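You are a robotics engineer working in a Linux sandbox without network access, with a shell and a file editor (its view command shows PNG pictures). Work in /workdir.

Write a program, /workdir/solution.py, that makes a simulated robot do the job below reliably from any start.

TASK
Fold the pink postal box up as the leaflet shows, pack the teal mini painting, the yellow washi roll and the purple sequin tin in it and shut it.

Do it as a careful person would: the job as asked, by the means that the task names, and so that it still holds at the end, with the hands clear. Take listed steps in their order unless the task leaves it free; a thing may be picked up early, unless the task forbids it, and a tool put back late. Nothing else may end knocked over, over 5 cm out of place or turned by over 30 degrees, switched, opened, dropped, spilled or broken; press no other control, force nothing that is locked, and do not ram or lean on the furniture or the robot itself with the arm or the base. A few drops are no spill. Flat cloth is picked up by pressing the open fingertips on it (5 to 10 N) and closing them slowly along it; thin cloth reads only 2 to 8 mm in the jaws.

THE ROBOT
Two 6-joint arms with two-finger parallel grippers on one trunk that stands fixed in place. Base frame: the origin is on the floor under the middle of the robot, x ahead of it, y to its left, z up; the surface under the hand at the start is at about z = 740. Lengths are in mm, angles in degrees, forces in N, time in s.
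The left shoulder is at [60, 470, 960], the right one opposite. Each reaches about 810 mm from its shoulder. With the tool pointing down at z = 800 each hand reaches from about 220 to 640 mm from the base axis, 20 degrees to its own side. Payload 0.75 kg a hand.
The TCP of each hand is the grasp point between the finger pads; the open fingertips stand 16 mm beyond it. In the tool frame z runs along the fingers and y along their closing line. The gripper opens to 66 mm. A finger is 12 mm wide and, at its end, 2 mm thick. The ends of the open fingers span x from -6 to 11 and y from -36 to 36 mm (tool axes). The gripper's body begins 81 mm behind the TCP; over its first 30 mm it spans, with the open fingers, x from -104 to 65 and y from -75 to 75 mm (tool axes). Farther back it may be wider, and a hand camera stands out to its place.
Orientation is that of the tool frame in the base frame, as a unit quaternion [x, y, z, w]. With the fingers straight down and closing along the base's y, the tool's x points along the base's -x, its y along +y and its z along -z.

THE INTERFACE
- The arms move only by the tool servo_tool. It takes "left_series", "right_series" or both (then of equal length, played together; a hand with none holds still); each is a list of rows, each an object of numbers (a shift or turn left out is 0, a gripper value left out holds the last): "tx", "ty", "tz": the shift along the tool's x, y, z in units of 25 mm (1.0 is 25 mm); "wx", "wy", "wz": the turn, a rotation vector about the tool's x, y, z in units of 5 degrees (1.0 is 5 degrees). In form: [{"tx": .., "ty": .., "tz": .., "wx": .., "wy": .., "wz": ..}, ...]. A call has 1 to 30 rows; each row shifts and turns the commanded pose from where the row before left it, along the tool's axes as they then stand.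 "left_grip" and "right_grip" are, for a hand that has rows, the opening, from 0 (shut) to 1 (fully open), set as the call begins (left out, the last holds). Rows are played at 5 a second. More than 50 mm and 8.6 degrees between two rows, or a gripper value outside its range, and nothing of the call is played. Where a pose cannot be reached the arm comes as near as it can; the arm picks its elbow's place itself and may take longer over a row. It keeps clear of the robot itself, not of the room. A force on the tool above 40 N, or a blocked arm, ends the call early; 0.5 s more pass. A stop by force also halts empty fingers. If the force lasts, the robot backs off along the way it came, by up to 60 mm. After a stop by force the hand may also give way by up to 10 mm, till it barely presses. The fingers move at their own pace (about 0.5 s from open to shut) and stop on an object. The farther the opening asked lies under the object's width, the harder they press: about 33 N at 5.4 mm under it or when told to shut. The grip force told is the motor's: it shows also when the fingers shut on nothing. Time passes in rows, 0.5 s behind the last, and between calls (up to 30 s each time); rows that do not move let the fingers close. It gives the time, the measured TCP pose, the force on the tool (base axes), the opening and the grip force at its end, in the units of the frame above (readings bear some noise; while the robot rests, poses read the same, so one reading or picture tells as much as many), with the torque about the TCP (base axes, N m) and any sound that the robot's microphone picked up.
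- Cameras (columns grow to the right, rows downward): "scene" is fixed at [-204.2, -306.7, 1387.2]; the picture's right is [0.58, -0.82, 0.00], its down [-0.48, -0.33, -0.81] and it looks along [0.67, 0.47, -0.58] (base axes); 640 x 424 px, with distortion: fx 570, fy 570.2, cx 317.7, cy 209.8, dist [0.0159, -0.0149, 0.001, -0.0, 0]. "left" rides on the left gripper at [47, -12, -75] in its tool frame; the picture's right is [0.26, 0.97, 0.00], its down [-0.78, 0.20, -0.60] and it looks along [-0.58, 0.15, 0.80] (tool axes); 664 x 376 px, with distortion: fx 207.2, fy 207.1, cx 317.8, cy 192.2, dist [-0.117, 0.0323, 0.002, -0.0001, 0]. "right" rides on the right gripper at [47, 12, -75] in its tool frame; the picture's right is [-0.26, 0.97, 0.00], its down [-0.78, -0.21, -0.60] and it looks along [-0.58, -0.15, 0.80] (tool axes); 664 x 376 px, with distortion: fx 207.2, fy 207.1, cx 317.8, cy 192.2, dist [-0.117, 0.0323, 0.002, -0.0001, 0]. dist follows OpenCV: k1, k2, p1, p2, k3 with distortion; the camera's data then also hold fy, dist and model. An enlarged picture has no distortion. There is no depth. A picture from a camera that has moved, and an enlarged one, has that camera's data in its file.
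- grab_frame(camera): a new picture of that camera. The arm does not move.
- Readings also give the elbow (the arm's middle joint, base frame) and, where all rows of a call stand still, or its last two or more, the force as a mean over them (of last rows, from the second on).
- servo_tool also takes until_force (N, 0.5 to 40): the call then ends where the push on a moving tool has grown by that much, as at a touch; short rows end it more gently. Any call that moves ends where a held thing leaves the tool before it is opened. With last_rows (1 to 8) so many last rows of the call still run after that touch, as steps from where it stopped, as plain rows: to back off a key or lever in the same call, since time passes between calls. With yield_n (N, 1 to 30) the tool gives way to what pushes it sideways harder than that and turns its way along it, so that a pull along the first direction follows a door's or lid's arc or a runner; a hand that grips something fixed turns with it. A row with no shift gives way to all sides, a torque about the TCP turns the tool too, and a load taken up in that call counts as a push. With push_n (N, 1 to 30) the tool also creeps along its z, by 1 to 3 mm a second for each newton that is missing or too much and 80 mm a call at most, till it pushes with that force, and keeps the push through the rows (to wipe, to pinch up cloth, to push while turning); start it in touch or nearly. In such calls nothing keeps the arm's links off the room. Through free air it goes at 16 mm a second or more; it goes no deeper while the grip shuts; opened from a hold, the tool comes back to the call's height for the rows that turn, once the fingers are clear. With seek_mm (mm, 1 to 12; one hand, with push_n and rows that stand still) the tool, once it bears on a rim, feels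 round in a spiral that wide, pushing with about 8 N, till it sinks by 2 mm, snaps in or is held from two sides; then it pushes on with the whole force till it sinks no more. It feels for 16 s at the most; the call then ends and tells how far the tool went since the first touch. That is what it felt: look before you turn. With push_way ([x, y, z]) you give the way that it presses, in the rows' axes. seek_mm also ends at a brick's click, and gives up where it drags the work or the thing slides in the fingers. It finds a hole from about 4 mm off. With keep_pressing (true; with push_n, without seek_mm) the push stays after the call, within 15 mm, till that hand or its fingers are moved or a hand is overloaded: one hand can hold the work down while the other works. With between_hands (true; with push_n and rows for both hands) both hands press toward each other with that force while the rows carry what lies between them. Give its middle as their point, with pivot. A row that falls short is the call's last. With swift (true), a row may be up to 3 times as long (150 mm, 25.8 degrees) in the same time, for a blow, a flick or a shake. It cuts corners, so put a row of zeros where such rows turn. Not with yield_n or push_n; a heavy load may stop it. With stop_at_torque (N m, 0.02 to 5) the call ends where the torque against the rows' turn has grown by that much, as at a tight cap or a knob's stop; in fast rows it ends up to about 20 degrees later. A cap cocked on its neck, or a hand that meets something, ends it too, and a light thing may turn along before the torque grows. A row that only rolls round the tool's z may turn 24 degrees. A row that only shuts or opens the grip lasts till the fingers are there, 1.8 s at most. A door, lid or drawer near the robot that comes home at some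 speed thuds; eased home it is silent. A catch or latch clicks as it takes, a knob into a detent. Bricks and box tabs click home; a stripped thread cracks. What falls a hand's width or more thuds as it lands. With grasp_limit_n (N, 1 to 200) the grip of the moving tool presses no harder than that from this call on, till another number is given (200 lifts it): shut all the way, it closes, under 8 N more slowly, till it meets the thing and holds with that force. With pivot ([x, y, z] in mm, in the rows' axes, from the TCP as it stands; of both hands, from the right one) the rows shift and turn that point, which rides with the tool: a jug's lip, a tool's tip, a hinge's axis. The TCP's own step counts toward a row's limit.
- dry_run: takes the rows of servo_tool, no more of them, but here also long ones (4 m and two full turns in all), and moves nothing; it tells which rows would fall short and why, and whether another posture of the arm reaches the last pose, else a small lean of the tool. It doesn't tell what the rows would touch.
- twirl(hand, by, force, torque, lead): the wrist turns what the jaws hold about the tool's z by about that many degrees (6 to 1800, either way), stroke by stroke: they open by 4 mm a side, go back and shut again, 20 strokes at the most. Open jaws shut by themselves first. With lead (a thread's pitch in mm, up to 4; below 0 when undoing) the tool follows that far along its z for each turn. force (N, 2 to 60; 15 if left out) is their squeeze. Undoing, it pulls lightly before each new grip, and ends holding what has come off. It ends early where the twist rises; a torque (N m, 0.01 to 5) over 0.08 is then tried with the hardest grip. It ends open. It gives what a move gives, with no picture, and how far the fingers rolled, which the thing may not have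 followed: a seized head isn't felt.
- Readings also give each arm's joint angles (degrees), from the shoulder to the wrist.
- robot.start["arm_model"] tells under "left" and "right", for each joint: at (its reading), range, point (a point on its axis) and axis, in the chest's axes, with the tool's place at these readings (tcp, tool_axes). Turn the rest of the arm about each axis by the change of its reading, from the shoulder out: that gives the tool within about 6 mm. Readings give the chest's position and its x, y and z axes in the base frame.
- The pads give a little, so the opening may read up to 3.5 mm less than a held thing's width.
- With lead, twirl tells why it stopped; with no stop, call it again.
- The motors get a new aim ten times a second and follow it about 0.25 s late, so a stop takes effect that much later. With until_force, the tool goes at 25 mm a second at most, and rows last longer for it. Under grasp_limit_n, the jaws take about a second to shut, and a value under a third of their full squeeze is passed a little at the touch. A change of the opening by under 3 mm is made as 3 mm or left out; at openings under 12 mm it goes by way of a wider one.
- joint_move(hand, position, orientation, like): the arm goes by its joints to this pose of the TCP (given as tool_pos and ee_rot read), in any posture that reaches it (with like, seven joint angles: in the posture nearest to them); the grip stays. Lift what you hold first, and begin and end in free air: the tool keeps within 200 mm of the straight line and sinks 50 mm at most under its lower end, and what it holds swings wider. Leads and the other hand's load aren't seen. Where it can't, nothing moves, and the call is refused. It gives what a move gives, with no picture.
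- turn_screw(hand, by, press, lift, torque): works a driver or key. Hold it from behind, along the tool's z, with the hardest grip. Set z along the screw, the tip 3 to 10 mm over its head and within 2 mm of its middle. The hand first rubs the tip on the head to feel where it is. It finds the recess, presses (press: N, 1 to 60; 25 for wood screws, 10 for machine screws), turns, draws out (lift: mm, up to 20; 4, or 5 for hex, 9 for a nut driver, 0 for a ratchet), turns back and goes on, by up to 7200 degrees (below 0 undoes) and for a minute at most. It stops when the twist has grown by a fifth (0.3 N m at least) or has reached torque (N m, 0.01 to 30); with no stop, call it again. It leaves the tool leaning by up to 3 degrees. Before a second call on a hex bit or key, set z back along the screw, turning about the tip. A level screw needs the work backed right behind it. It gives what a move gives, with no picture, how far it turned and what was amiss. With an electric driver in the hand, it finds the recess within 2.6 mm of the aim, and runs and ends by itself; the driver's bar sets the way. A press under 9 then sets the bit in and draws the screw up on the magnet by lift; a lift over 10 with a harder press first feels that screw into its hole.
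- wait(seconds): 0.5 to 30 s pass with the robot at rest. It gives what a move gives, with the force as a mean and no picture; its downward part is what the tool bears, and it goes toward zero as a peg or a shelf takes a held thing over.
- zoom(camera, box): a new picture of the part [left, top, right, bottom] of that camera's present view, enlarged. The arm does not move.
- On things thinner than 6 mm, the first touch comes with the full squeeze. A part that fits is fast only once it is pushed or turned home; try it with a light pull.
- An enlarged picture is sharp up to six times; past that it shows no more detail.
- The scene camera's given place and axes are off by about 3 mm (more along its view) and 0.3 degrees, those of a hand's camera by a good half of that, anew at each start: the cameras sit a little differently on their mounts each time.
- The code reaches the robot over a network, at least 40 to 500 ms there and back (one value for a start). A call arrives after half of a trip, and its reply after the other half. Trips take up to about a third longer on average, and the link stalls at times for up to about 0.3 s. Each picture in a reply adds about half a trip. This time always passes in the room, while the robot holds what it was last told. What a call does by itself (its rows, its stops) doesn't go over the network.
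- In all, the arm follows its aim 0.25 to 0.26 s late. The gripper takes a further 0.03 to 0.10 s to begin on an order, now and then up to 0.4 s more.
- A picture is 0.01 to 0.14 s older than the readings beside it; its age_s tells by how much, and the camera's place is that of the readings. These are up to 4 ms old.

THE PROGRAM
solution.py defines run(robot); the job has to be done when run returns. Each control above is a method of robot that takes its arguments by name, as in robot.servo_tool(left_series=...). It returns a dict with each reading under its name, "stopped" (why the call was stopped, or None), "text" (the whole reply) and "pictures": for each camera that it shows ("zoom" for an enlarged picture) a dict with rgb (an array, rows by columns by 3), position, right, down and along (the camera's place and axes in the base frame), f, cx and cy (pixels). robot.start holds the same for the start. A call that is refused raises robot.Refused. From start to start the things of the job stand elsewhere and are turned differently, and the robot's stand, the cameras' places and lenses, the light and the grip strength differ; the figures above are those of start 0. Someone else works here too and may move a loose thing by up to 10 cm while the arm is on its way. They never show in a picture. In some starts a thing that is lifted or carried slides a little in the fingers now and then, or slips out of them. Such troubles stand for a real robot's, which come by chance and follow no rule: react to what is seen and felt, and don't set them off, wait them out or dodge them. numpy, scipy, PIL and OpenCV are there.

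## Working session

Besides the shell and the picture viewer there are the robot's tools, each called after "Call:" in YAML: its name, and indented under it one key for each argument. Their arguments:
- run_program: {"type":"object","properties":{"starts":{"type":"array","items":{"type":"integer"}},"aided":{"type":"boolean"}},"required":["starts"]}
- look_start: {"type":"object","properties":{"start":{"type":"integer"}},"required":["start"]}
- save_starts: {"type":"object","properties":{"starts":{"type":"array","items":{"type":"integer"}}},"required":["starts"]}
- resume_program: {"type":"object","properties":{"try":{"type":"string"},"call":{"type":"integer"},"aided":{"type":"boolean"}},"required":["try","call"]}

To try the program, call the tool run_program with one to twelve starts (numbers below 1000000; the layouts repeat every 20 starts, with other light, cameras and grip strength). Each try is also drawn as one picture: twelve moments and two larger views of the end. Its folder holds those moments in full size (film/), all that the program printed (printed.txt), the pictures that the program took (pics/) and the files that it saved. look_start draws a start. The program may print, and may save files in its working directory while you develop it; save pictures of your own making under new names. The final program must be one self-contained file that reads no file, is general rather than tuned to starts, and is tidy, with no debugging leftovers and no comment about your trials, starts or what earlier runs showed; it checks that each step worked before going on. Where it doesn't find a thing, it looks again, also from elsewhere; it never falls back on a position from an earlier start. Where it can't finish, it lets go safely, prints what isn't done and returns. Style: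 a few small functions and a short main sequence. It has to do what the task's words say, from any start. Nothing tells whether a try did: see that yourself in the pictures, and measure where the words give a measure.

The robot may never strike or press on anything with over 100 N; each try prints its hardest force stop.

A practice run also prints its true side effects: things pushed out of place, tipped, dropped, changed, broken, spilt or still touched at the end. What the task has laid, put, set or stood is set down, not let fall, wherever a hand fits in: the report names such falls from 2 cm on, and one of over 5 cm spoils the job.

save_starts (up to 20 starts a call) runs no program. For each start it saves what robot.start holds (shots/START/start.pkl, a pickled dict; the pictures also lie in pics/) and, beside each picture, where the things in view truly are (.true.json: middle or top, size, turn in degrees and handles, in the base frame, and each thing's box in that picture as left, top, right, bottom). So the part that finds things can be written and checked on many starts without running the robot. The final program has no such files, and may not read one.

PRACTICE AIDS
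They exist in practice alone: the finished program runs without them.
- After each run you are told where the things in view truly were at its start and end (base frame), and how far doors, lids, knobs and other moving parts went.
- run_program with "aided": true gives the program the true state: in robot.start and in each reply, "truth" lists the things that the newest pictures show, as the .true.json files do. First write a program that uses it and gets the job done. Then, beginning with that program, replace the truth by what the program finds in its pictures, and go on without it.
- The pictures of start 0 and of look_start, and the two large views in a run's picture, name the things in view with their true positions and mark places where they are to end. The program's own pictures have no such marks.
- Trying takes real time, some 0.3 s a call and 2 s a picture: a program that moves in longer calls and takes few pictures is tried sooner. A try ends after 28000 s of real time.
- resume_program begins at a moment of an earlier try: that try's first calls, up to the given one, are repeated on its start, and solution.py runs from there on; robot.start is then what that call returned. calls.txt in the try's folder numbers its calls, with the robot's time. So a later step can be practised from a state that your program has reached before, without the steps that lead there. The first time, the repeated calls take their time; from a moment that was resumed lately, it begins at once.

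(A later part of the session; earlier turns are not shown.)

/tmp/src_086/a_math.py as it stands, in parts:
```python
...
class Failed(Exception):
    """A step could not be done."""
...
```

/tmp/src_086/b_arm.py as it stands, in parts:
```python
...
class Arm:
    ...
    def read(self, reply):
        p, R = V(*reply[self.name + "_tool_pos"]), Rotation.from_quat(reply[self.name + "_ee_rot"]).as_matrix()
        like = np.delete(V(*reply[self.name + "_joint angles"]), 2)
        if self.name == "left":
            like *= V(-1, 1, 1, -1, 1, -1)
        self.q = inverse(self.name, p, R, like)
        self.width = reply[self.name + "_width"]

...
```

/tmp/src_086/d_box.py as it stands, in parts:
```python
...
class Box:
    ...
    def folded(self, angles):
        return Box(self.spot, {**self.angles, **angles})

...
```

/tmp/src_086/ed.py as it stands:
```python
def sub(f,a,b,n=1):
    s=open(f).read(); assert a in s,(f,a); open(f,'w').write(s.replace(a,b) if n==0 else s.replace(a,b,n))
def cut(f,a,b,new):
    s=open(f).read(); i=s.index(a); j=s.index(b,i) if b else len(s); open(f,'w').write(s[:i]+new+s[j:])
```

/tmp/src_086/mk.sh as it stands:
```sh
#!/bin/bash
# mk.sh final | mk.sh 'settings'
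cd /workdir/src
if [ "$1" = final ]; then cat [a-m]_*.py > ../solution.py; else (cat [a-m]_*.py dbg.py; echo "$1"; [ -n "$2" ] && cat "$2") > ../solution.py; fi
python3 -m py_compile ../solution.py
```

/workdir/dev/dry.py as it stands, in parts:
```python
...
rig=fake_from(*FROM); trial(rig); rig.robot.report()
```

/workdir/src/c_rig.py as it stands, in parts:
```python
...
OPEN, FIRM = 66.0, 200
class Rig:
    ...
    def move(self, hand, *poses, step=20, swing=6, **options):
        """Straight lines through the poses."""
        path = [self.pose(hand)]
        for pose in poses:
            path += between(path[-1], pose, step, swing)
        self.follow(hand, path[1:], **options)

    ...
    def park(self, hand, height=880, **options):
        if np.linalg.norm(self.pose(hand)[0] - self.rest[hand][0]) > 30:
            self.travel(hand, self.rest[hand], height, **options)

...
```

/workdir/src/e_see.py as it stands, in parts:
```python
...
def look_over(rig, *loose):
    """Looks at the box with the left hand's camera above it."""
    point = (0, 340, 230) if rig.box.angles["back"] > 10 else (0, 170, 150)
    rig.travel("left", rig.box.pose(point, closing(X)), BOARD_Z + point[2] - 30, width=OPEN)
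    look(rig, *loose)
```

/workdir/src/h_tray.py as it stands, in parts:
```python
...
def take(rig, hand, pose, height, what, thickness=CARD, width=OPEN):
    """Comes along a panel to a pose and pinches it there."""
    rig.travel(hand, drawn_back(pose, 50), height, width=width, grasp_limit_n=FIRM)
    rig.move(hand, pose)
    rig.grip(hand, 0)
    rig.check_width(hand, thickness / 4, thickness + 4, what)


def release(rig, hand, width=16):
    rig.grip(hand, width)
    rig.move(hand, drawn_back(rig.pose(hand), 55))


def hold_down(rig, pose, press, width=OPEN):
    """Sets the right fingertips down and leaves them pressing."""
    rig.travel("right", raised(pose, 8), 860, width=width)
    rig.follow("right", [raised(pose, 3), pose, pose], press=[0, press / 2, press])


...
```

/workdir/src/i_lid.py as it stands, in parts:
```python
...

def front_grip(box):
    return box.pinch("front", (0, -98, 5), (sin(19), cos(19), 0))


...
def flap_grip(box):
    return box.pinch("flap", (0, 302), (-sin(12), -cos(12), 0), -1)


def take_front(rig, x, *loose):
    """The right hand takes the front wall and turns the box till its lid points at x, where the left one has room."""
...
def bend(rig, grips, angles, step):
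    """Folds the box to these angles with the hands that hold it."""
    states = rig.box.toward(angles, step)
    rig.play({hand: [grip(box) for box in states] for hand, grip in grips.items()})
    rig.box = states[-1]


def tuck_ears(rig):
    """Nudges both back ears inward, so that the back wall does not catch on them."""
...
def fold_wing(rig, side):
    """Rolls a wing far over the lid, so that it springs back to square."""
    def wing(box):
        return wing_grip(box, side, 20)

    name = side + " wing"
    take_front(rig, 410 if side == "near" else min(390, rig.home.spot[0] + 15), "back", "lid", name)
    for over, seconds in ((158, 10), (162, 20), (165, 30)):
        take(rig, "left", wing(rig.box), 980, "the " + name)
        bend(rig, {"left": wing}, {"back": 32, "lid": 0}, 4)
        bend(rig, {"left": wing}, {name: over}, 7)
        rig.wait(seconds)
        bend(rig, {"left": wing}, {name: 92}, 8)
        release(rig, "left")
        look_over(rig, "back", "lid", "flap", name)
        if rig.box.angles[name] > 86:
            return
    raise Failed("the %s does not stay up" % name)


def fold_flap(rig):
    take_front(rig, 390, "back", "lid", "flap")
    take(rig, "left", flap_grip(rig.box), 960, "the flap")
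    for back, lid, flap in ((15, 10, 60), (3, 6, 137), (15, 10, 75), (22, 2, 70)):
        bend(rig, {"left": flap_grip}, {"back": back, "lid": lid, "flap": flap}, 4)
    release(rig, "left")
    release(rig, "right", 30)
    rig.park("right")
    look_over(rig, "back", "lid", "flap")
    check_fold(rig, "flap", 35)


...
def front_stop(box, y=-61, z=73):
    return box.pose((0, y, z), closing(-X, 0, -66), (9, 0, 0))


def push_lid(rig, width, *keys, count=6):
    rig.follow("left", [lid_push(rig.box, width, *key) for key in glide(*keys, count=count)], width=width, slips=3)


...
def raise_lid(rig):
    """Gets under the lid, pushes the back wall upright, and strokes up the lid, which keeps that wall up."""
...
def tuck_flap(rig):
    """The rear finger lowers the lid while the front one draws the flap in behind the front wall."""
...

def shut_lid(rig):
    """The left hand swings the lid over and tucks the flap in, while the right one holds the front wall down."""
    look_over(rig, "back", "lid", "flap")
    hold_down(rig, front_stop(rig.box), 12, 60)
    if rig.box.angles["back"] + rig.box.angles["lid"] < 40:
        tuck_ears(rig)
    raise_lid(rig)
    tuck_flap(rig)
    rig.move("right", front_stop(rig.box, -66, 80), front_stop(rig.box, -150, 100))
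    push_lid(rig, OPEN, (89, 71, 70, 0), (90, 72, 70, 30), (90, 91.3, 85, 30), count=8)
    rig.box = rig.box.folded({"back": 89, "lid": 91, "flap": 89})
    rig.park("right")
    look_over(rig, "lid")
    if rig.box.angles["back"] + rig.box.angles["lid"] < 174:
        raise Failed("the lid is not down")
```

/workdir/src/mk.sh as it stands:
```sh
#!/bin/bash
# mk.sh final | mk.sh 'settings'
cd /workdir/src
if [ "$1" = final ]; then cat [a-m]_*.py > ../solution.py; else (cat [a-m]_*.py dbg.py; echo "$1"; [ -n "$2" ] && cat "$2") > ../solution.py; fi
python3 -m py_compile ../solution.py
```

View /tmp/o.png

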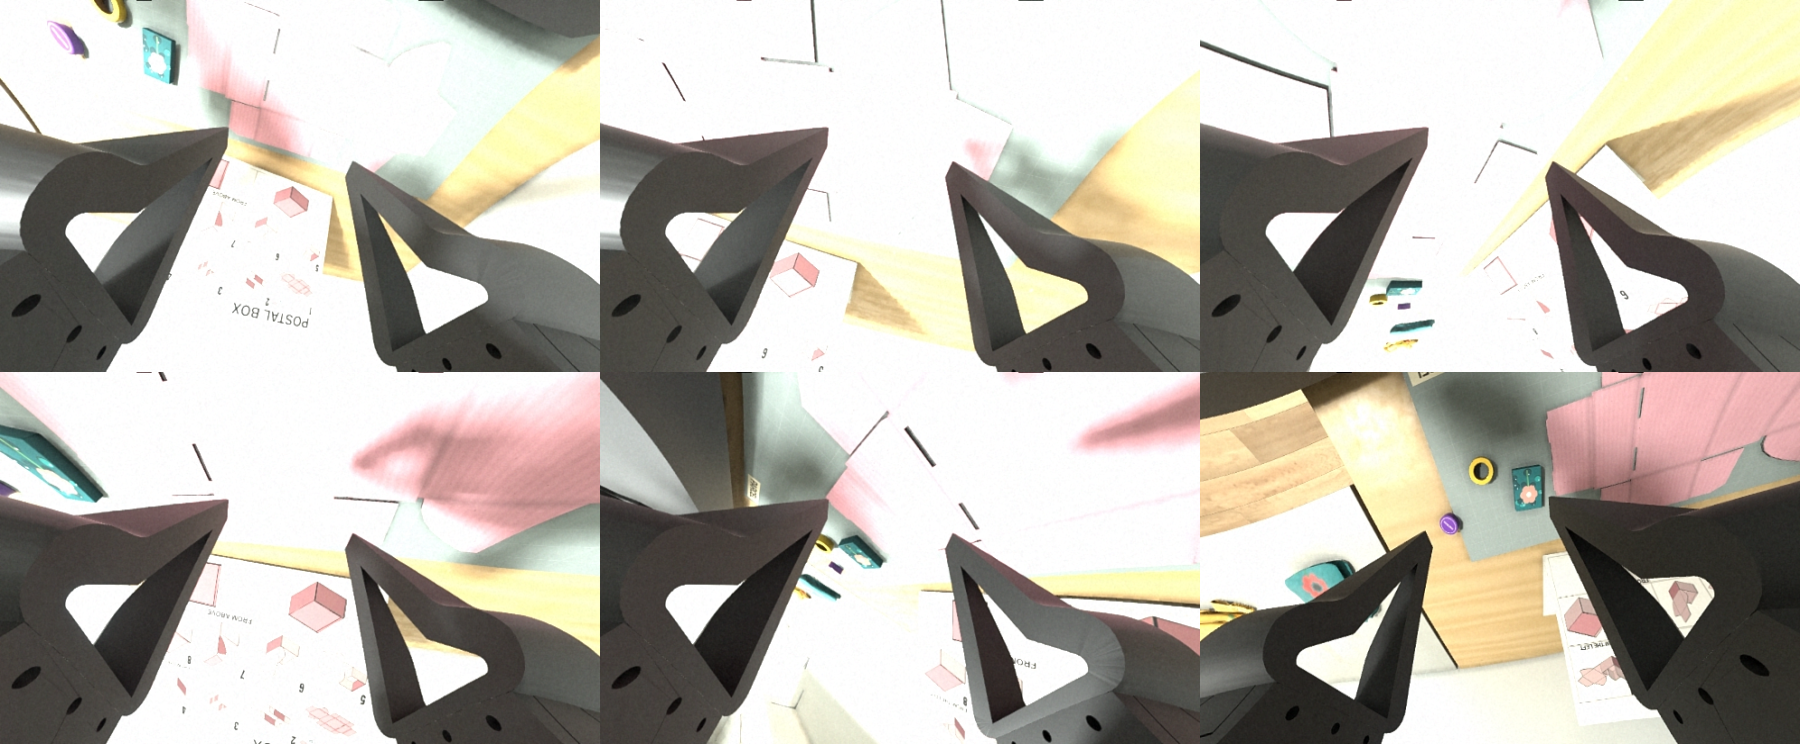

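```bash
cd /workdir/src && python3 - <<'E'
exec(open('ed.py').read())
sub('i_lid.py','''def fold_flap(rig):
    take_front(rig, 390, "back", "lid", "flap")
    take(rig, "left", flap_grip(rig.box), 960, "the flap")
    for back, lid, flap in ((15, 10, 60), (3, 6, 137), (15, 10, 75), (22, 2, 70)):
        bend(rig, {"left": flap_grip}, {"back": back, "lid": lid, "flap": flap}, 4)
    release(rig, "left")
''','''def prop_lid(rig, *folds):
    """Takes the flap through these folds, then bends the back wall up so that the lid rests clear of the board."""
    take(rig, "left", flap_grip(rig.box), 960, "the flap")
    for back, lid, flap in (*folds, (52, 4, 72), (24, 2, 70)):
        bend(rig, {"left": flap_grip}, {"back": back, "lid": lid, "flap": flap}, 4)
    release(rig, "left")


def fold_flap(rig):
    take_front(rig, 390, "back", "lid", "flap")
    prop_lid(rig, (15, 10, 60), (3, 6, 137), (15, 10, 75))
''')
sub('i_lid.py','''    hold_down(rig, front_stop(rig.box), 12, 60)
''','''    hold_down(rig, front_stop(rig.box), 12, 60)
    if rig.box.angles["back"] < 10:
        prop_lid(rig)
        look_over(rig, "back", "lid", "flap")
''')
E
cat dry.py dryall.sh; sed -n 1,200p zfake.py | head -80
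```

```text
exec(open('ld.py').read())
exec(open('zfake.py').read())
Arm.lag = lambda s, q, lean: np.zeros(6)
Arm.learn_lag = lambda s, b: None
STIFFNESS = STIFFNESS * 1e3; ERROR_MEAN=ERROR_MEAN*0
Rig.check_width=lambda *a: None
Rig.picture=Rig.view=lambda *a: None
def look(rig,*loose): pass
def spot_things(rig,names): return {n:W[n][:3].copy() for n in names}
def fit_thing(views,name,middle): return W[name].copy() if middle[2]<765 else V(*middle,0)
def spot_thing(rig,views,name): return W[name][:3]
_carry=carry
def carry(rig,hand,name,grasp,goal,height):
    _carry(rig,hand,name,grasp,goal,height); d=turn_of(goal[1]@grasp[1].T)[2]; W[name]=V(*goal[0][:2],756,W[name][3]+d)
    INFO.append("%s%s t%.0f/%.0f>%d,%d"%(hand[0].upper(),name[0],np.degrees(np.arccos(-grasp[1][2,2])),np.degrees(np.arcsin(grasp[1][2,1])),*goal[0][:2]))
_rp=way_to_roll
def way_to_roll(rig):
    r=_rp(rig); INFO.append("ears %s roll %s"%(rig.box.spot[:2],V(*r[-1]))); return r
for s in map(int,sys.argv[1:]):
    T=true_things(s); b=T["pink postal box"]; W={n:V(*t["centre"],t["yaw"]) for n in THINGS for t in [T.get(n) or true_things(s,"right").get(n) or true_things(s+20)[n]]}; INFO=[]
    robot=FakeRobot(); robot.home=b["centre"]; robot.start["pictures"]=shot(s)["pictures"]; rig=Rig(robot); rig.box=rig.home=Box((*b["centre"][:2],b["yaw"]))
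    for h in RESTS: rig.swing(h,rig.rest[h])
    INFO.append("rest %s %s"%(rig.rest["left"][0],rig.rest["right"][0]))
    try:
        for step,*d in STEPS[1:]: step(rig,*d)
        let_go(rig)
    except Failed as e: INFO.append("FAILED %s %s"%(step.__name__,e))
    print(s,rig.home.spot,*INFO); print("    ","; ".join("%s %s %d"%(at,k,x) for (at,k),x in robot.log.items() if x<-1.5),"| t",int(robot.t))
(python3 dry.py ${1:-0 1 2 3 4 5 6 7 8 9} > /tmp/d1 2>&1 &  python3 dry.py ${2:-10 11 12 13 14 15 16 17 18 19} > /tmp/d2 2>&1; wait); cat /tmp/d1 /tmp/d2
"""Offline kinematic stand-in for the robot: joint limits, table, trunk and hand-to-hand clearance."""
import sys, traceback
from scipy.spatial import cKDTree
def cuboid(xr, yr, dr, n=10):
    g = np.array(np.meshgrid(*[np.linspace(a, b, max(2, int(abs(b - a) / n) + 1)) for a, b in (xr, yr, dr)], indexing="ij")).reshape(3, -1).T
    on = np.any([(g[:, i] == r[0]) | (g[:, i] == r[1]) for i, r in enumerate((xr, yr, dr))], axis=0)
    return g[on] * V(1, 1, -1)
BODY = np.vstack([cuboid((-30, 30), (-76, 76), (88, 118)), cuboid((30, 64), (-30, 30), (88, 108)), cuboid((-114, -40), (-30, 30), (112, 155)), cuboid((-33, 33), (-33, 33), (118, 250))])
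def hand_cloud(w):
    f = [(x, s * (w / 2 + o), -d) for d in np.arange(0, 88, 6.0) for x in (max(-26, -6 - d * .32), 0, min(26, 9 + d * .28)) for o in (0, min(28, 2 + d * .42)) for s in (1, -1)]
    return np.vstack([f, BODY])
def arm_cloud(h, q, w):
    e, wr, p, R = links(h, q); c = hand_cloud(w) @ R.T + p + TIP * R[:, 2]
    d = unit(wr - e); a = unit(np.cross(d, Z)); b = np.cross(d, a)
    return np.vstack([c, [e + t * (wr - e) + 38 * (cos(k) * a + sin(k) * b) for t in np.linspace(0, 1, 16) for k in range(0, 360, 45)]])
class FakeRobot:
    Refused = RuntimeError
    def __init__(s, q=None):
        s.q = q or {h: inverse(h, V(*RESTS[h][0]), closing(Y)) for h in SHOULDER}; s.w = dict.fromkeys(SHOULDER, 66.0); s.n = 0; s.cmd = {h: forward(h, s.q[h]) for h in SHOULDER}; s.start = s.reply(); s.log = {}; s.t = 0; s.shut = 2.0
    def reply(s):
        r = {"stopped": None, "text": "heard: click, click"}
        for h in SHOULDER:
            p, R = forward(h, s.q[h]); q = s.q[h] * (V(-1, 1, 1, -1, 1, -1) if h == "left" else 1)
            r.update({h + "_tool_pos": p, h + "_ee_rot": Rotation.from_matrix(R).as_quat(), h + "_joint angles": np.insert(q, 2, 0), h + "_width": s.w[h], h + "_contact_force": [0, 0, 0], h + "_grip_force": 0})
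        return r
    def where(s):
        f = [f for f in traceback.extract_stack()[:-2] if f.name not in ("play", "follow", "bend", "take", "release", "hold_down", "move", "travel", "grip", "servo_tool", "joint_move", "<module>", "work", "check", "settle", "call")]
        return "/".join("%s:%d" % (x.name, x.lineno) for x in f[-1:])
    def check(s, before):
        c = {h: arm_cloud(h, s.q[h], s.w[h]) for h in SHOULDER}
        v = {"hands": cKDTree(c["left"]).query(c["right"], distance_upper_bound=60)[0].min() - 12}
        for h in SHOULDER:
            if np.allclose(before[h], s.q[h]): continue
            m = np.r_[s.q[h] - JOINT_LOW, JOINT_HIGH - s.q[h], s.q[h][2] - 14]
            v["%s j%d" % (h, [1, 2, 3, 4, 5, 6, 1, 2, 3, 4, 5, 6, 3][m.argmin()])] = m.min() - 8
            v[h + " table"] = c[h][60:, 2].min() - 750
            v[h + " pitch"] = abs(s.q[h][4]) - (22 if abs(s.q[h][3]) > 90 else 10)
            v[h + " jump"] = 30 - np.abs(s.q[h] - before[h]).max()
            v[h + " deck"] = np.maximum(c[h][:, 0] - 185, c[h][:, 2] - 835).min() - 10
            v[h + " leaflet"] = (s.home[0] + 180 + 0.6 * (c[h][:, 2] - 740) - c[h][:, 0]).min(); v[h + " wall"] = s.home[1] + 600 - c[h][:, 1].max()
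        bad = {k: x for k, x in v.items() if x < 0}
        if bad:
            at = s.where()
            for k, x in bad.items(): s.log[at, k] = min(x, s.log.get((at, k), 0))
    def servo_tool(s, **k):
        s.n += 1
        for h in SHOULDER:
            if h + "_grip" in k: s.w[h] = max({7: 64, 15: 42}.get(k.get("grasp_limit_n"), 2), 66 * k[h + "_grip"])
        n = max(len(k.get(h + "_series", [])) for h in SHOULDER); s.t += n / 5 + .9
        for i in range(n):
            before = dict(s.q)
            for h in SHOULDER:
                if h + "_series" in k:
                    r = k[h + "_series"][i]; p, R = s.cmd[h]
                    s.cmd[h] = p + R @ V(*[25 * r.get(a, 0) for a in ("tx", "ty", "tz")]), R @ turn([5 * r.get(a, 0) for a in ("wx", "wy", "wz")])
                    s.q[h] = inverse(h, *s.cmd[h], s.q[h])
            if i % 2 == (n - 1) % 2: s.check(before)
        return s.reply()
    def joint_move(s, hand, position, orientation, like=None):
        s.cmd[hand] = V(*position), Rotation.from_quat(orientation).as_matrix(); s.q[hand] = inverse(hand, *s.cmd[hand]); return s.reply()
    def wait(s, seconds): s.t += seconds; return s.reply()
    def report(s):
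        for (at, k), x in s.log.items(): print("   !", at, k, round(x))
        print("   calls", s.n, "time %.0f" % s.t)
```

```bash
cd /workdir/src && python3 - <<'E'
s=open('i_lid.py').read()
i=s.index('def shut_lid(rig):')
s=s[:i]+'''def swing_lid(rig):
    """The left hand swings the lid over and tucks the flap in, while the right one holds the front wall down."""
    hold_down(rig, front_stop(rig.box), 12, 60)
    if rig.box.angles["back"] < 10:
        prop_lid(rig)
        look_over(rig, *LID)
    if lid_swing(rig.box) < 40:
        tuck_ears(rig)
    raise_lid(rig)
    tuck_flap(rig)
    rig.move("right", front_stop(rig.box, -66, 80), front_stop(rig.box, -150, 100))
    push_lid(rig, OPEN, (89, 71, 70, 0), (90, 72, 70, 30), (90, 91.3, 85, 30), count=8)
    rig.box = rig.box.folded({"back": 89, "lid": 91, "flap": 89})
    rig.park("right")


def shut_lid(rig):
    look_over(rig, *LID)
    if lid_swing(rig.box) < 174:
        swing_lid(rig)
        look_over(rig, "lid")
    if lid_swing(rig.box) < 174:
        raise Failed("the lid is not down")
'''
s=s.replace('''def front_grip(box):''','''LID = ("back", "lid", "flap")


def lid_swing(box):
    """How far the lid has come over: 0 lying open on the board, 180 shut."""
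    return box.angles["back"] + box.angles["lid"]


def front_grip(box):''',1)
s=s.replace('"back", "lid", "flap", name)','*LID, name)').replace('390, "back", "lid", "flap")','390, *LID)').replace('look_over(rig, "back", "lid", "flap")','look_over(rig, *LID)')
open('i_lid.py','w').write(s)
E
bash dryall.sh "2 9" "17 6"; ./mk.sh 'TRIES=3'
```

```text
2 [464. 196.   0.] rest [ 150.  300. 1080.] [ 270. -400. 1080.] ears [426. 235.] roll [395.  65.] Rt t12/-11>329,0 Lt t0/0>378,224 Ly t36/2>349,20 Ly t0/0>390,249 Rp t0/0>329,-20 Lp t0/0>438,223
     lift_side:58 left pitch -6; lift_side:61 left pitch -5; lift_side:62 left pitch -6; lift_front:215 right pitch -5 | t 1018
9 [360. 220.  -1.] rest [ 340.  540. 1020.] [ 270. -400. 1080.] ears [392. 235.] roll [395.  65.] Rt t0/0>280,-20 Lt t0/0>338,224 Ry t0/0>280,-20 Ly t0/0>350,249 Rp t0/0>280,-20 Lp t0/0>398,223
     lift_side:58 left pitch -1; lift_side:62 left pitch -2; lift_front:215 right pitch -6; lift_front:217 right pitch -1 | t 1009
17 [350. 184.   0.] rest [ 270.  490. 1080.] [ 160. -260. 1060.] ears [392. 235.] roll [395.  65.] Rt t0/0>320,0 Lt t0/0>338,224 Ry t0/0>300,0 Ly t0/0>350,249 Rp t0/0>280,-20 Lp t0/0>398,223
     lift_front:215 right pitch -6; lift_front:217 right pitch -1 | t 1008
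6 [456.  88.   0.] rest [ 270.  490. 1080.] [ 310. -600. 1000.] ears [418. 235.] roll [395.  65.] Rt t0/0>321,-20 Lt t0/0>378,192 Ry t12/-1>321,0 Ly t0/0>390,217 Rp t0/0>321,-20 Lp t0/0>438,191
     lift_side:58 left j2 -4; lift_side:61 left j2 -4; lift_side:58 left pitch -6; lift_side:61 left pitch -4; lift_side:62 left pitch -6; lift_front:215 right pitch -6 | t 1021
```

Call:
run_program:
  starts: [1008,1010,1011,1012,1013,1014,1015,1016,1017,1018,1019,142]
  aided: true

```text
start 1008: the program ran to its end; ended at 1140 s after 505 calls; force stops 0; side effects: none; picture: runs/093_start1008/film.png
truly, at the start (base frame, mm): pink postal box middle [405.0, 254.0, 749.0], turned 0.0 degrees; teal mini painting middle [356.0, -155.0, 756.0], turned -39.0 degrees; pink postal box inside top [405.0, 256.0, 751.0], turned 0.0 degrees; yellow washi roll middle [383.0, -64.0, 756.0], turned -38.0 degrees; purple sequin tin middle [522.0, -116.0, 756.0], turned -164.0 degrees; parcel project board middle [390.0, 261.0, 744.0], turned -90.0 degrees; pink postal box right side middle [512.0, 255.0, 749.0], turned to -0.0 degrees (shut 90.0, open 0.0); pink postal box front wall middle [406.0, 153.0, 749.0], turned to -0.0 degrees (shut 90.0, open 0.0); pink postal box back wall middle [405.0, 356.0, 749.0], turned to -0.0 degrees (shut 90.0, open 0.0); pink postal box right front ear middle [513.0, 163.0, 749.0], turned to -0.0 degrees (shut 90.0, open 0.0); pink postal box right back ear middle [511.0, 348.0, 749.0], turned to 0.0 degrees (shut 90.0, open 0.0); pink postal box wall top middle [406.0, 114.0, 749.0], turned to 0.0 degrees (shut 90.0, open 0.0); pink postal box left side middle [299.0, 254.0, 749.0], turned to -0.0 degrees (shut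 90.0, open 0.0); pink postal box left front ear middle [300.0, 161.0, 749.0], turned to -0.0 degrees (shut 90.0, open 0.0); pink postal box left back ear middle [298.0, 346.0, 749.0], turned to 0.0 degrees (shut 90.0, open 0.0); pink postal box inner wall middle [407.0, 76.0, 749.0], turned to 0.0 degrees (shut 90.0, open 0.0)
truly, at the end (base frame, mm): pink postal box middle [407.0, 218.0, 749.0], turned -1.0 degrees; teal mini painting middle [384.0, 198.0, 759.0], turned -90.0 degrees; pink postal box back wall middle [408.0, 286.0, 785.0], turned to 88.3 degrees (shut 90.0, open 0.0); pink postal box lid middle [407.0, 225.0, 819.0], turned to 92.4 degrees (shut 90.0, open 0.0); pink postal box left lid wing middle [341.0, 223.0, 794.0], turned to 91.6 degrees (shut 90.0, open 0.0); pink postal box left side middle [336.0, 219.0, 785.0], turned to 90.3 degrees (shut 90.0, open 0.0); parcel project board middle [391.0, 261.0, 744.0], turned -90.0 degrees
truly, parts that move: pink postal box right side turns from 90 (shut) to 0 (open) degrees: -0 at the start, -0 to 147 on the way, 89.8 at the end; pink postal box front wall turns from 90 (shut) to 0 (open) degrees: -0 at the start, -2.4 to 90.4 on the way, 89.6 at the end; pink postal box back wall turns from 90 (shut) to 0 (open) degrees: -0 at the start, -2.3 to 90.4 on the way, 88.3 at the end; pink postal box right front ear turns from 90 (shut) to 0 (open) degrees: -0 at the start, -24.7 to 157 on the way, 89.6 at the end; pink postal box right back ear turns from 90 (shut) to 0 (open) degrees: 0 at the start, -24.9 to 158.8 on the way, 90 at the end; pink postal box wall top turns from 90 (shut) to 0 (open) degrees: 0 at the start, -0.1 to 96.9 on the way, 93.9 at the end; pink postal box left side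 turns from 90 (shut) to 0 (open) degrees: -0 at the start, -0 to 147.5 on the way, 90.3 at the end; pink postal box left front ear turns from 90 (shut) to 0 (open) degrees: -0 at the start, -26.1 to 157.8 on the way, 89.6 at the end
DONE
steps 0:0 1:42 2:90 3:105 4:117 5:132 6:148 7:163 8:179 9:206 10:219 11:260 12:291 13:310 14:330 15:352 16:364 17:400 18:433 19:466 END call 505 real 1388 s

start 1010: the program ran to its end; ended at 1502 s after 527 calls; force stops 0; side effects: none; picture: runs/093_start1010/film.png
truly, at the start (base frame, mm): pink postal box middle [358.0, 238.0, 749.0], turned 2.0 degrees; teal mini painting middle [402.0, -25.0, 756.0], turned -95.0 degrees; pink postal box inside top [358.0, 239.0, 751.0], turned 2.0 degrees; yellow washi roll middle [353.0, -100.0, 756.0], turned 103.0 degrees; purple sequin tin middle [428.0, -187.0, 752.0], turned 37.0 degrees; pink postal box left front ear middle [254.0, 142.0, 749.0], turned to -0.0 degrees (shut 90.0, open 0.0); pink postal box front wall middle [361.0, 136.0, 749.0], turned to -0.0 degrees (shut 90.0, open 0.0); pink postal box left side middle [251.0, 235.0, 749.0], turned to -0.0 degrees (shut 90.0, open 0.0); pink postal box wall top middle [362.0, 98.0, 749.0], turned to 0.0 degrees (shut 90.0, open 0.0); parcel project board middle [343.0, 244.0, 744.0], turned -88.0 degrees; pink postal box inner wall middle [363.0, 60.0, 749.0], turned to 0.0 degrees (shut 90.0, open 0.0); pink postal box left back ear middle [249.0, 328.0, 749.0], turned to 0.0 degrees (shut 90.0, open 0.0); pink postal box right front ear middle [467.0, 148.0, 749.0], turned to -0.0 degrees (shut 90.0, open 0.0); pink postal box right side middle [464.0, 241.0, 749.0], turned to -0.0 degrees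 (shut 90.0, open 0.0); pink postal box back wall middle [355.0, 340.0, 749.0], turned to -0.0 degrees (shut 90.0, open 0.0); pink postal box right back ear middle [462.0, 334.0, 749.0], turned to 0.0 degrees (shut 90.0, open 0.0)
truly, at the end (base frame, mm): pink postal box middle [358.0, 217.0, 749.0], turned 0.0 degrees; pink postal box left lid wing middle [291.0, 222.0, 795.0], turned to 90.8 degrees (shut 90.0, open 0.0); pink postal box left side middle [287.0, 218.0, 785.0], turned to 90.4 degrees (shut 90.0, open 0.0); pink postal box left back ear middle [316.0, 281.0, 784.0], turned to 90.3 degrees (shut 90.0, open 0.0); pink postal box lid middle [358.0, 224.0, 820.0], turned to 91.5 degrees (shut 90.0, open 0.0); pink postal box back wall middle [358.0, 285.0, 785.0], turned to 88.2 degrees (shut 90.0, open 0.0); pink postal box wall top middle [358.0, 154.0, 819.0], turned to 94.7 degrees (shut 90.0, open 0.0); pink postal box lid flap middle [358.0, 162.0, 790.0], turned to 88.4 degrees (shut 90.0, open 0.0); pink postal box inner wall middle [358.0, 158.0, 784.0], turned to 84.7 degrees (shut 90.0, open 0.0); pink postal box front wall middle [358.0, 151.0, 785.0], turned to 89.6 degrees (shut 90.0, open 0.0); parcel project board middle [343.0, 243.0, 744.0], turned -88.0 degrees; pink postal box right lid wing middle [424.0, 221.0, 795.0], turned to 91.2 degrees (shut 90.0, open 0.0); pink postal box right side middle [429.0, 217.0, 785.0], turned to 90.3 degrees (shut 90.0, open 0.0); folded teal t-shirt middle [521.0, -559.0, 770.0], turned -89.0 degrees
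truly, parts that move: pink postal box left front ear turns from 90 (shut) to 0 (open) degrees: -0 at the start, -25.9 to 157.2 on the way, 89.6 at the end; pink postal box front wall turns from 90 (shut) to 0 (open) degrees: -0 at the start, -2 to 90.4 on the way, 89.6 at the end; pink postal box left side turns from 90 (shut) to 0 (open) degrees: -0 at the start, -0 to 147.4 on the way, 90.4 at the end; pink postal box wall top turns from 90 (shut) to 0 (open) degrees: 0 at the start, -0.1 to 97.4 on the way, 94.7 at the end; pink postal box inner wall turns from 90 (shut) to 0 (open) degrees: 0 at the start, 0 to 109.7 on the way, 84.7 at the end; pink postal box left back ear turns from 90 (shut) to 0 (open) degrees: 0 at the start, -26.1 to 159.6 on the way, 90.3 at the end; pink postal box right front ear turns from 90 (shut) to 0 (open) degrees: -0 at the start, -23.8 to 157.3 on the way, 89.6 at the end; pink postal box right side turns from 90 (shut) to 0 (open) degrees: -0 at the start, -0 to 146.7 on the way, 90.3 at the end
DONE
steps 0:0 1:43 2:95 3:112 4:127 5:144 6:161 7:178 8:195 9:223 10:236 11:278 12:314 13:336 14:358 15:383 16:395 17:431 18:465 19:499 END call 527 real 1679 s

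start 1011: the program ran to its end; ended at 1324 s after 508 calls; force stops 1, the hardest at 42 N; side effects: none; picture: runs/093_start1011/film.png
truly, at the start (base frame, mm): pink postal box middle [357.0, 182.0, 749.0], turned 0.0 degrees; teal mini painting middle [474.0, -97.0, 756.0], turned -101.0 degrees; pink postal box inside top [357.0, 184.0, 751.0], turned 0.0 degrees; yellow washi roll middle [274.0, -185.0, 756.0], turned 154.0 degrees; purple sequin tin middle [427.0, -181.0, 756.0], turned 17.0 degrees; parcel project board middle [342.0, 189.0, 744.0], turned -90.0 degrees; pink postal box back wall middle [357.0, 284.0, 749.0], turned to -0.0 degrees (shut 90.0, open 0.0); pink postal box right side middle [464.0, 182.0, 749.0], turned to -0.0 degrees (shut 90.0, open 0.0); pink postal box right back ear middle [464.0, 275.0, 749.0], turned to 0.0 degrees (shut 90.0, open 0.0); pink postal box left side middle [250.0, 182.0, 749.0], turned to -0.0 degrees (shut 90.0, open 0.0); pink postal box front wall middle [357.0, 80.0, 749.0], turned to -0.0 degrees (shut 90.0, open 0.0); pink postal box left back ear middle [251.0, 275.0, 749.0], turned to 0.0 degrees (shut 90.0, open 0.0); pink postal box right front ear middle [463.0, 89.0, 749.0], turned to -0.0 degrees (shut 90.0, open 0.0); pink postal box wall top middle [357.0, 42.0, 749.0], turned to 0.0 degrees (shut 90.0, open 0.0); pink postal box left front ear middle [250.0, 89.0, 749.0], turned to -0.0 degrees (shut 90.0, open 0.0); pink postal box lid middle [357.0, 380.0, 749.0], turned to -0.0 degrees (shut 90.0, open 0.0)
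truly, at the end (base frame, mm): pink postal box middle [361.0, 209.0, 749.0], turned 0.0 degrees; teal mini painting middle [340.0, 189.0, 759.0], turned -89.0 degrees; pink postal box left back ear middle [319.0, 272.0, 785.0], turned to 89.9 degrees (shut 90.0, open 0.0); pink postal box back wall middle [361.0, 277.0, 785.0], turned to 88.2 degrees (shut 90.0, open 0.0); pink postal box lid middle [361.0, 216.0, 820.0], turned to 90.9 degrees (shut 90.0, open 0.0); pink postal box left lid wing middle [295.0, 213.0, 796.0], turned to 91.6 degrees (shut 90.0, open 0.0); pink postal box left side middle [289.0, 209.0, 785.0], turned to 89.8 degrees (shut 90.0, open 0.0); pink postal box right lid wing middle [428.0, 213.0, 796.0], turned to 91.2 degrees (shut 90.0, open 0.0); pink postal box wall top middle [361.0, 146.0, 820.0], turned to 80.9 degrees (shut 90.0, open 0.0); pink postal box right side middle [433.0, 209.0, 785.0], turned to 89.4 degrees (shut 90.0, open 0.0)
truly, parts that move: pink postal box back wall turns from 90 (shut) to 0 (open) degrees: -0 at the start, -2.3 to 90.5 on the way, 88.2 at the end; pink postal box right side turns from 90 (shut) to 0 (open) degrees: -0 at the start, -0.1 to 146.7 on the way, 89.4 at the end; pink postal box right back ear turns from 90 (shut) to 0 (open) degrees: 0 at the start, -24.1 to 159.7 on the way, 89.6 at the end; pink postal box left side turns from 90 (shut) to 0 (open) degrees: -0 at the start, -0 to 148.4 on the way, 89.8 at the end; pink postal box front wall turns from 90 (shut) to 0 (open) degrees: -0 at the start, -1.3 to 90.4 on the way, 89.7 at the end; pink postal box left back ear turns from 90 (shut) to 0 (open) degrees: 0 at the start, -27.8 to 157.6 on the way, 89.9 at the end; pink postal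 box right front ear turns from 90 (shut) to 0 (open) degrees: -0 at the start, -23.9 to 157.7 on the way, 89.6 at the end; pink postal box wall top turns from 90 (shut) to 0 (open) degrees: 0 at the start, -0.1 to 96.4 on the way, 80.9 at the end
FAILED [74] step 1 start_sides:1570/start_side:972/lift_side:918 stopped in row 7 (left hand): the force on the tool passed its limit at 42 N (the readings are from after the 
DONE
steps 0:0 1:43 2:110 3:127 4:139 5:154 6:170 7:185 8:201 9:228 10:241 11:276 12:307 13:326 14:346 15:368 16:379 17:414 18:447 19:480 END call 508 real 1496 s

start 1012: the program ran to its end; ended at 1187 s after 503 calls; force stops 0; side effects: none; picture: runs/093_start1012/film.png
truly, at the start (base frame, mm): pink postal box middle [413.0, 68.0, 749.0], turned -1.0 degrees; teal mini painting middle [472.0, -270.0, 756.0], turned -38.0 degrees; pink postal box inside top [413.0, 69.0, 751.0], turned -1.0 degrees; yellow washi roll middle [556.0, -235.0, 756.0], turned -40.0 degrees; purple sequin tin middle [323.0, -183.0, 756.0], turned -18.0 degrees; pink postal box left side middle [306.0, 69.0, 749.0], turned to -0.0 degrees (shut 90.0, open 0.0); parcel project board middle [398.0, 75.0, 744.0], turned -91.0 degrees; pink postal box left back ear middle [307.0, 162.0, 749.0], turned to 0.0 degrees (shut 90.0, open 0.0); pink postal box left front ear middle [305.0, -24.0, 749.0], turned to -0.0 degrees (shut 90.0, open 0.0); pink postal box back wall middle [414.0, 170.0, 749.0], turned to -0.0 degrees (shut 90.0, open 0.0); pink postal box front wall middle [412.0, -34.0, 749.0], turned to -0.0 degrees (shut 90.0, open 0.0); pink postal box wall top middle [411.0, -72.0, 749.0], turned to 0.0 degrees (shut 90.0, open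 0.0); pink postal box inner wall middle [411.0, -110.0, 749.0], turned to 0.0 degrees (shut 90.0, open 0.0); pink postal box right side middle [520.0, 67.0, 749.0], turned to -0.0 degrees (shut 90.0, open 0.0); pink postal box left lid wing middle [323.0, 270.0, 749.0], turned to 0.0 degrees (shut 90.0, open 0.0); pink postal box right back ear middle [520.0, 159.0, 749.0], turned to 0.0 degrees (shut 90.0, open 0.0)
truly, at the end (base frame, mm): pink postal box middle [397.0, 163.0, 750.0], turned 0.0 degrees; teal mini painting middle [376.0, 143.0, 759.0], turned -88.0 degrees; pink postal box back wall middle [398.0, 230.0, 785.0], turned to 88.2 degrees (shut 90.0, open 0.0); pink postal box lid middle [397.0, 170.0, 819.0], turned to 92.1 degrees (shut 90.0, open 0.0); pink postal box left lid wing middle [331.0, 167.0, 794.0], turned to 90.7 degrees (shut 90.0, open 0.0)
truly, parts that move: pink postal box left side turns from 90 (shut) to 0 (open) degrees: -0 at the start, -0.1 to 148.4 on the way, 91 at the end; pink postal box left back ear turns from 90 (shut) to 0 (open) degrees: 0 at the start, -27.8 to 155.6 on the way, 90.4 at the end; pink postal box left front ear turns from 90 (shut) to 0 (open) degrees: -0 at the start, -27.8 to 157.1 on the way, 89.6 at the end; pink postal box back wall turns from 90 (shut) to 0 (open) degrees: -0 at the start, -2.8 to 90.4 on the way, 88.2 at the end; pink postal box front wall turns from 90 (shut) to 0 (open) degrees: -0 at the start, -1.1 to 90.4 on the way, 89.6 at the end; pink postal box wall top turns from 90 (shut) to 0 (open) degrees: 0 at the start, -0.1 to 97.7 on the way, 94.9 at the end; pink postal box inner wall turns from 90 (shut) to 0 (open) degrees: 0 at the start, 0 to 110.6 on the way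, 84.5 at the end; pink postal box right side turns from 90 (shut) to 0 (open) degrees: -0 at the start, -0 to 148.4 on the way, 89.8 at the end
DONE
steps 0:0 1:45 2:93 3:108 4:120 5:135 6:151 7:166 8:182 9:211 10:224 11:266 12:298 13:317 14:337 15:360 16:371 17:407 18:441 19:475 END call 503 real 1429 s

start 1013: the program ran to its end; ended at 1306 s after 531 calls; force stops 0; side effects: none; picture: runs/093_start1013/film.png
truly, at the start (base frame, mm): pink postal box middle [404.0, 235.0, 749.0], turned 1.0 degrees; teal mini painting middle [315.0, -33.0, 756.0], turned -24.0 degrees; pink postal box inside top [404.0, 236.0, 751.0], turned 1.0 degrees; yellow washi roll middle [510.0, 60.0, 756.0], turned 2.0 degrees; purple sequin tin middle [458.0, -110.0, 756.0], turned 47.0 degrees; pink postal box inner wall middle [406.0, 56.0, 749.0], turned to 0.0 degrees (shut 90.0, open 0.0); pink postal box wall top middle [406.0, 94.0, 749.0], turned to 0.0 degrees (shut 90.0, open 0.0); pink postal box front wall middle [405.0, 133.0, 749.0], turned to -0.0 degrees (shut 90.0, open 0.0); pink postal box left front ear middle [299.0, 141.0, 749.0], turned to -0.0 degrees (shut 90.0, open 0.0); pink postal box left side middle [297.0, 233.0, 749.0], turned to -0.0 degrees (shut 90.0, open 0.0); parcel project board middle [389.0, 241.0, 744.0], turned -89.0 degrees; pink postal box left back ear middle [297.0, 326.0, 749.0], turned to 0.0 degrees (shut 90.0, open 0.0); pink postal box right front ear middle [512.0, 143.0, 749.0], turned to -0.0 degrees (shut 90.0, open 0.0); pink postal box back wall middle [403.0, 336.0, 749.0], turned to -0.0 degrees (shut 90.0, open 0.0); pink postal box right side middle [511.0, 236.0, 749.0], turned to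 -0.0 degrees (shut 90.0, open 0.0); pink postal box right back ear middle [510.0, 328.0, 749.0], turned to 0.0 degrees (shut 90.0, open 0.0)
truly, at the end (base frame, mm): pink postal box middle [404.0, 219.0, 749.0], turned 0.0 degrees; pink postal box inside top [404.0, 221.0, 751.0], turned 0.0 degrees; pink postal box back wall middle [404.0, 287.0, 785.0], turned to 88.3 degrees (shut 90.0, open 0.0); pink postal box lid middle [404.0, 226.0, 819.0], turned to 92.1 degrees (shut 90.0, open 0.0); pink postal box left lid wing middle [337.0, 223.0, 794.0], turned to 91.7 degrees (shut 90.0, open 0.0); pink postal box left side middle [333.0, 219.0, 785.0], turned to 91.0 degrees (shut 90.0, open 0.0); parcel project board middle [389.0, 241.0, 744.0], turned -89.0 degrees; pink postal box right lid wing middle [470.0, 223.0, 794.0], turned to 91.7 degrees (shut 90.0, open 0.0); pink postal box wall top middle [404.0, 156.0, 820.0], turned to 82.4 degrees (shut 90.0, open 0.0)
truly, parts that move: pink postal box inner wall turns from 90 (shut) to 0 (open) degrees: 0 at the start, 0 to 110.4 on the way, 96.9 at the end; pink postal box wall top turns from 90 (shut) to 0 (open) degrees: 0 at the start, -0.1 to 97.6 on the way, 82.4 at the end; pink postal box front wall turns from 90 (shut) to 0 (open) degrees: -0 at the start, -1.3 to 90.4 on the way, 89.7 at the end; pink postal box left front ear turns from 90 (shut) to 0 (open) degrees: -0 at the start, -27.8 to 157.6 on the way, 89.7 at the end; pink postal box left side turns from 90 (shut) to 0 (open) degrees: -0 at the start, -0 to 148.6 on the way, 91 at the end; pink postal box left back ear turns from 90 (shut) to 0 (open) degrees: 0 at the start, -28.2 to 158.4 on the way, 90.9 at the end; pink postal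 box right front ear turns from 90 (shut) to 0 (open) degrees: -0 at the start, -24.1 to 158.1 on the way, 89.7 at the end; pink postal box back wall turns from 90 (shut) to 0 (open) degrees: -0 at the start, -2.5 to 90.4 on the way, 88.3 at the end
DONE
steps 0:0 1:41 2:89 3:104 4:116 5:131 6:147 7:162 8:178 9:205 10:224 11:265 12:296 13:315 14:335 15:357 16:369 17:417 18:456 19:492 END call 531 real 1521 s

start 1014: the program ran to its end; ended at 1197 s after 494 calls; force stops 0; side effects: none; picture: runs/093_start1014/film.png
truly, at the start (base frame, mm): pink postal box middle [399.0, 179.0, 749.0], turned 0.0 degrees; teal mini painting middle [409.0, -229.0, 756.0], turned 132.0 degrees; pink postal box inside top [399.0, 180.0, 751.0], turned 0.0 degrees; yellow washi roll middle [499.0, -200.0, 756.0], turned 83.0 degrees; purple sequin tin middle [562.0, -122.0, 753.0], turned -13.0 degrees; pink postal box left side middle [292.0, 179.0, 749.0], turned to -0.0 degrees (shut 90.0, open 0.0); pink postal box left front ear middle [292.0, 86.0, 749.0], turned to -0.0 degrees (shut 90.0, open 0.0); parcel project board middle [384.0, 185.0, 744.0], turned -90.0 degrees; pink postal box front wall middle [398.0, 77.0, 749.0], turned to -0.0 degrees (shut 90.0, open 0.0); pink postal box wall top middle [398.0, 38.0, 749.0], turned to 0.0 degrees (shut 90.0, open 0.0); pink postal box left back ear middle [293.0, 272.0, 749.0], turned to 0.0 degrees (shut 90.0, open 0.0); pink postal box back wall middle [400.0, 280.0, 749.0], turned to -0.0 degrees (shut 90.0, open 0.0); pink postal box inner wall middle [398.0, 0.0, 749.0], turned to 0.0 degrees (shut 90.0, open 0.0); pink postal box right side middle [506.0, 178.0, 749.0], turned to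 -0.0 degrees (shut 90.0, open 0.0); pink postal box right front ear middle [505.0, 85.0, 749.0], turned to -0.0 degrees (shut 90.0, open 0.0); pink postal box right back ear middle [506.0, 271.0, 749.0], turned to 0.0 degrees (shut 90.0, open 0.0)
truly, at the end (base frame, mm): pink postal box middle [389.0, 211.0, 750.0], turned 0.0 degrees; folded teal t-shirt middle [571.0, -609.0, 770.0], turned -89.0 degrees; folded teal t-shirt middle [576.0, -604.0, 750.0], turned -91.0 degrees; pink postal box back wall middle [390.0, 279.0, 785.0], turned to 88.3 degrees (shut 90.0, open 0.0); pink postal box lid middle [389.0, 218.0, 818.0], turned to 93.4 degrees (shut 90.0, open 0.0); pink postal box left lid wing middle [322.0, 216.0, 793.0], turned to 90.6 degrees (shut 90.0, open 0.0); pink postal box left side middle [318.0, 211.0, 785.0], turned to 90.4 degrees (shut 90.0, open 0.0)
truly, parts that move: pink postal box left side turns from 90 (shut) to 0 (open) degrees: -0 at the start, -0 to 148.5 on the way, 90.4 at the end; pink postal box left front ear turns from 90 (shut) to 0 (open) degrees: -0 at the start, -27.8 to 157.6 on the way, 89.6 at the end; pink postal box front wall turns from 90 (shut) to 0 (open) degrees: -0 at the start, -0.9 to 90.4 on the way, 89.6 at the end; pink postal box wall top turns from 90 (shut) to 0 (open) degrees: 0 at the start, -0.1 to 97.1 on the way, 94.8 at the end; pink postal box left back ear turns from 90 (shut) to 0 (open) degrees: 0 at the start, -27.8 to 158.5 on the way, 90.2 at the end; pink postal box back wall turns from 90 (shut) to 0 (open) degrees: -0 at the start, -2.4 to 90.4 on the way, 88.3 at the end; pink postal box inner wall turns from 90 (shut) to 0 (open) degrees: 0 at the start, 0 to 110.3 on the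 way, 84.6 at the end; pink postal box right side turns from 90 (shut) to 0 (open) degrees: -0 at the start, -0 to 147.4 on the way, 89.8 at the end
DONE
steps 0:0 1:44 2:92 3:107 4:119 5:134 6:150 7:165 8:181 9:208 10:221 11:262 12:293 13:312 14:332 15:354 16:365 17:400 18:433 19:466 END call 494 real 1390 s

start 1015: the program ran to its end; ended at 1179 s after 497 calls; force stops 0; side effects: none; picture: runs/093_start1015/film.png
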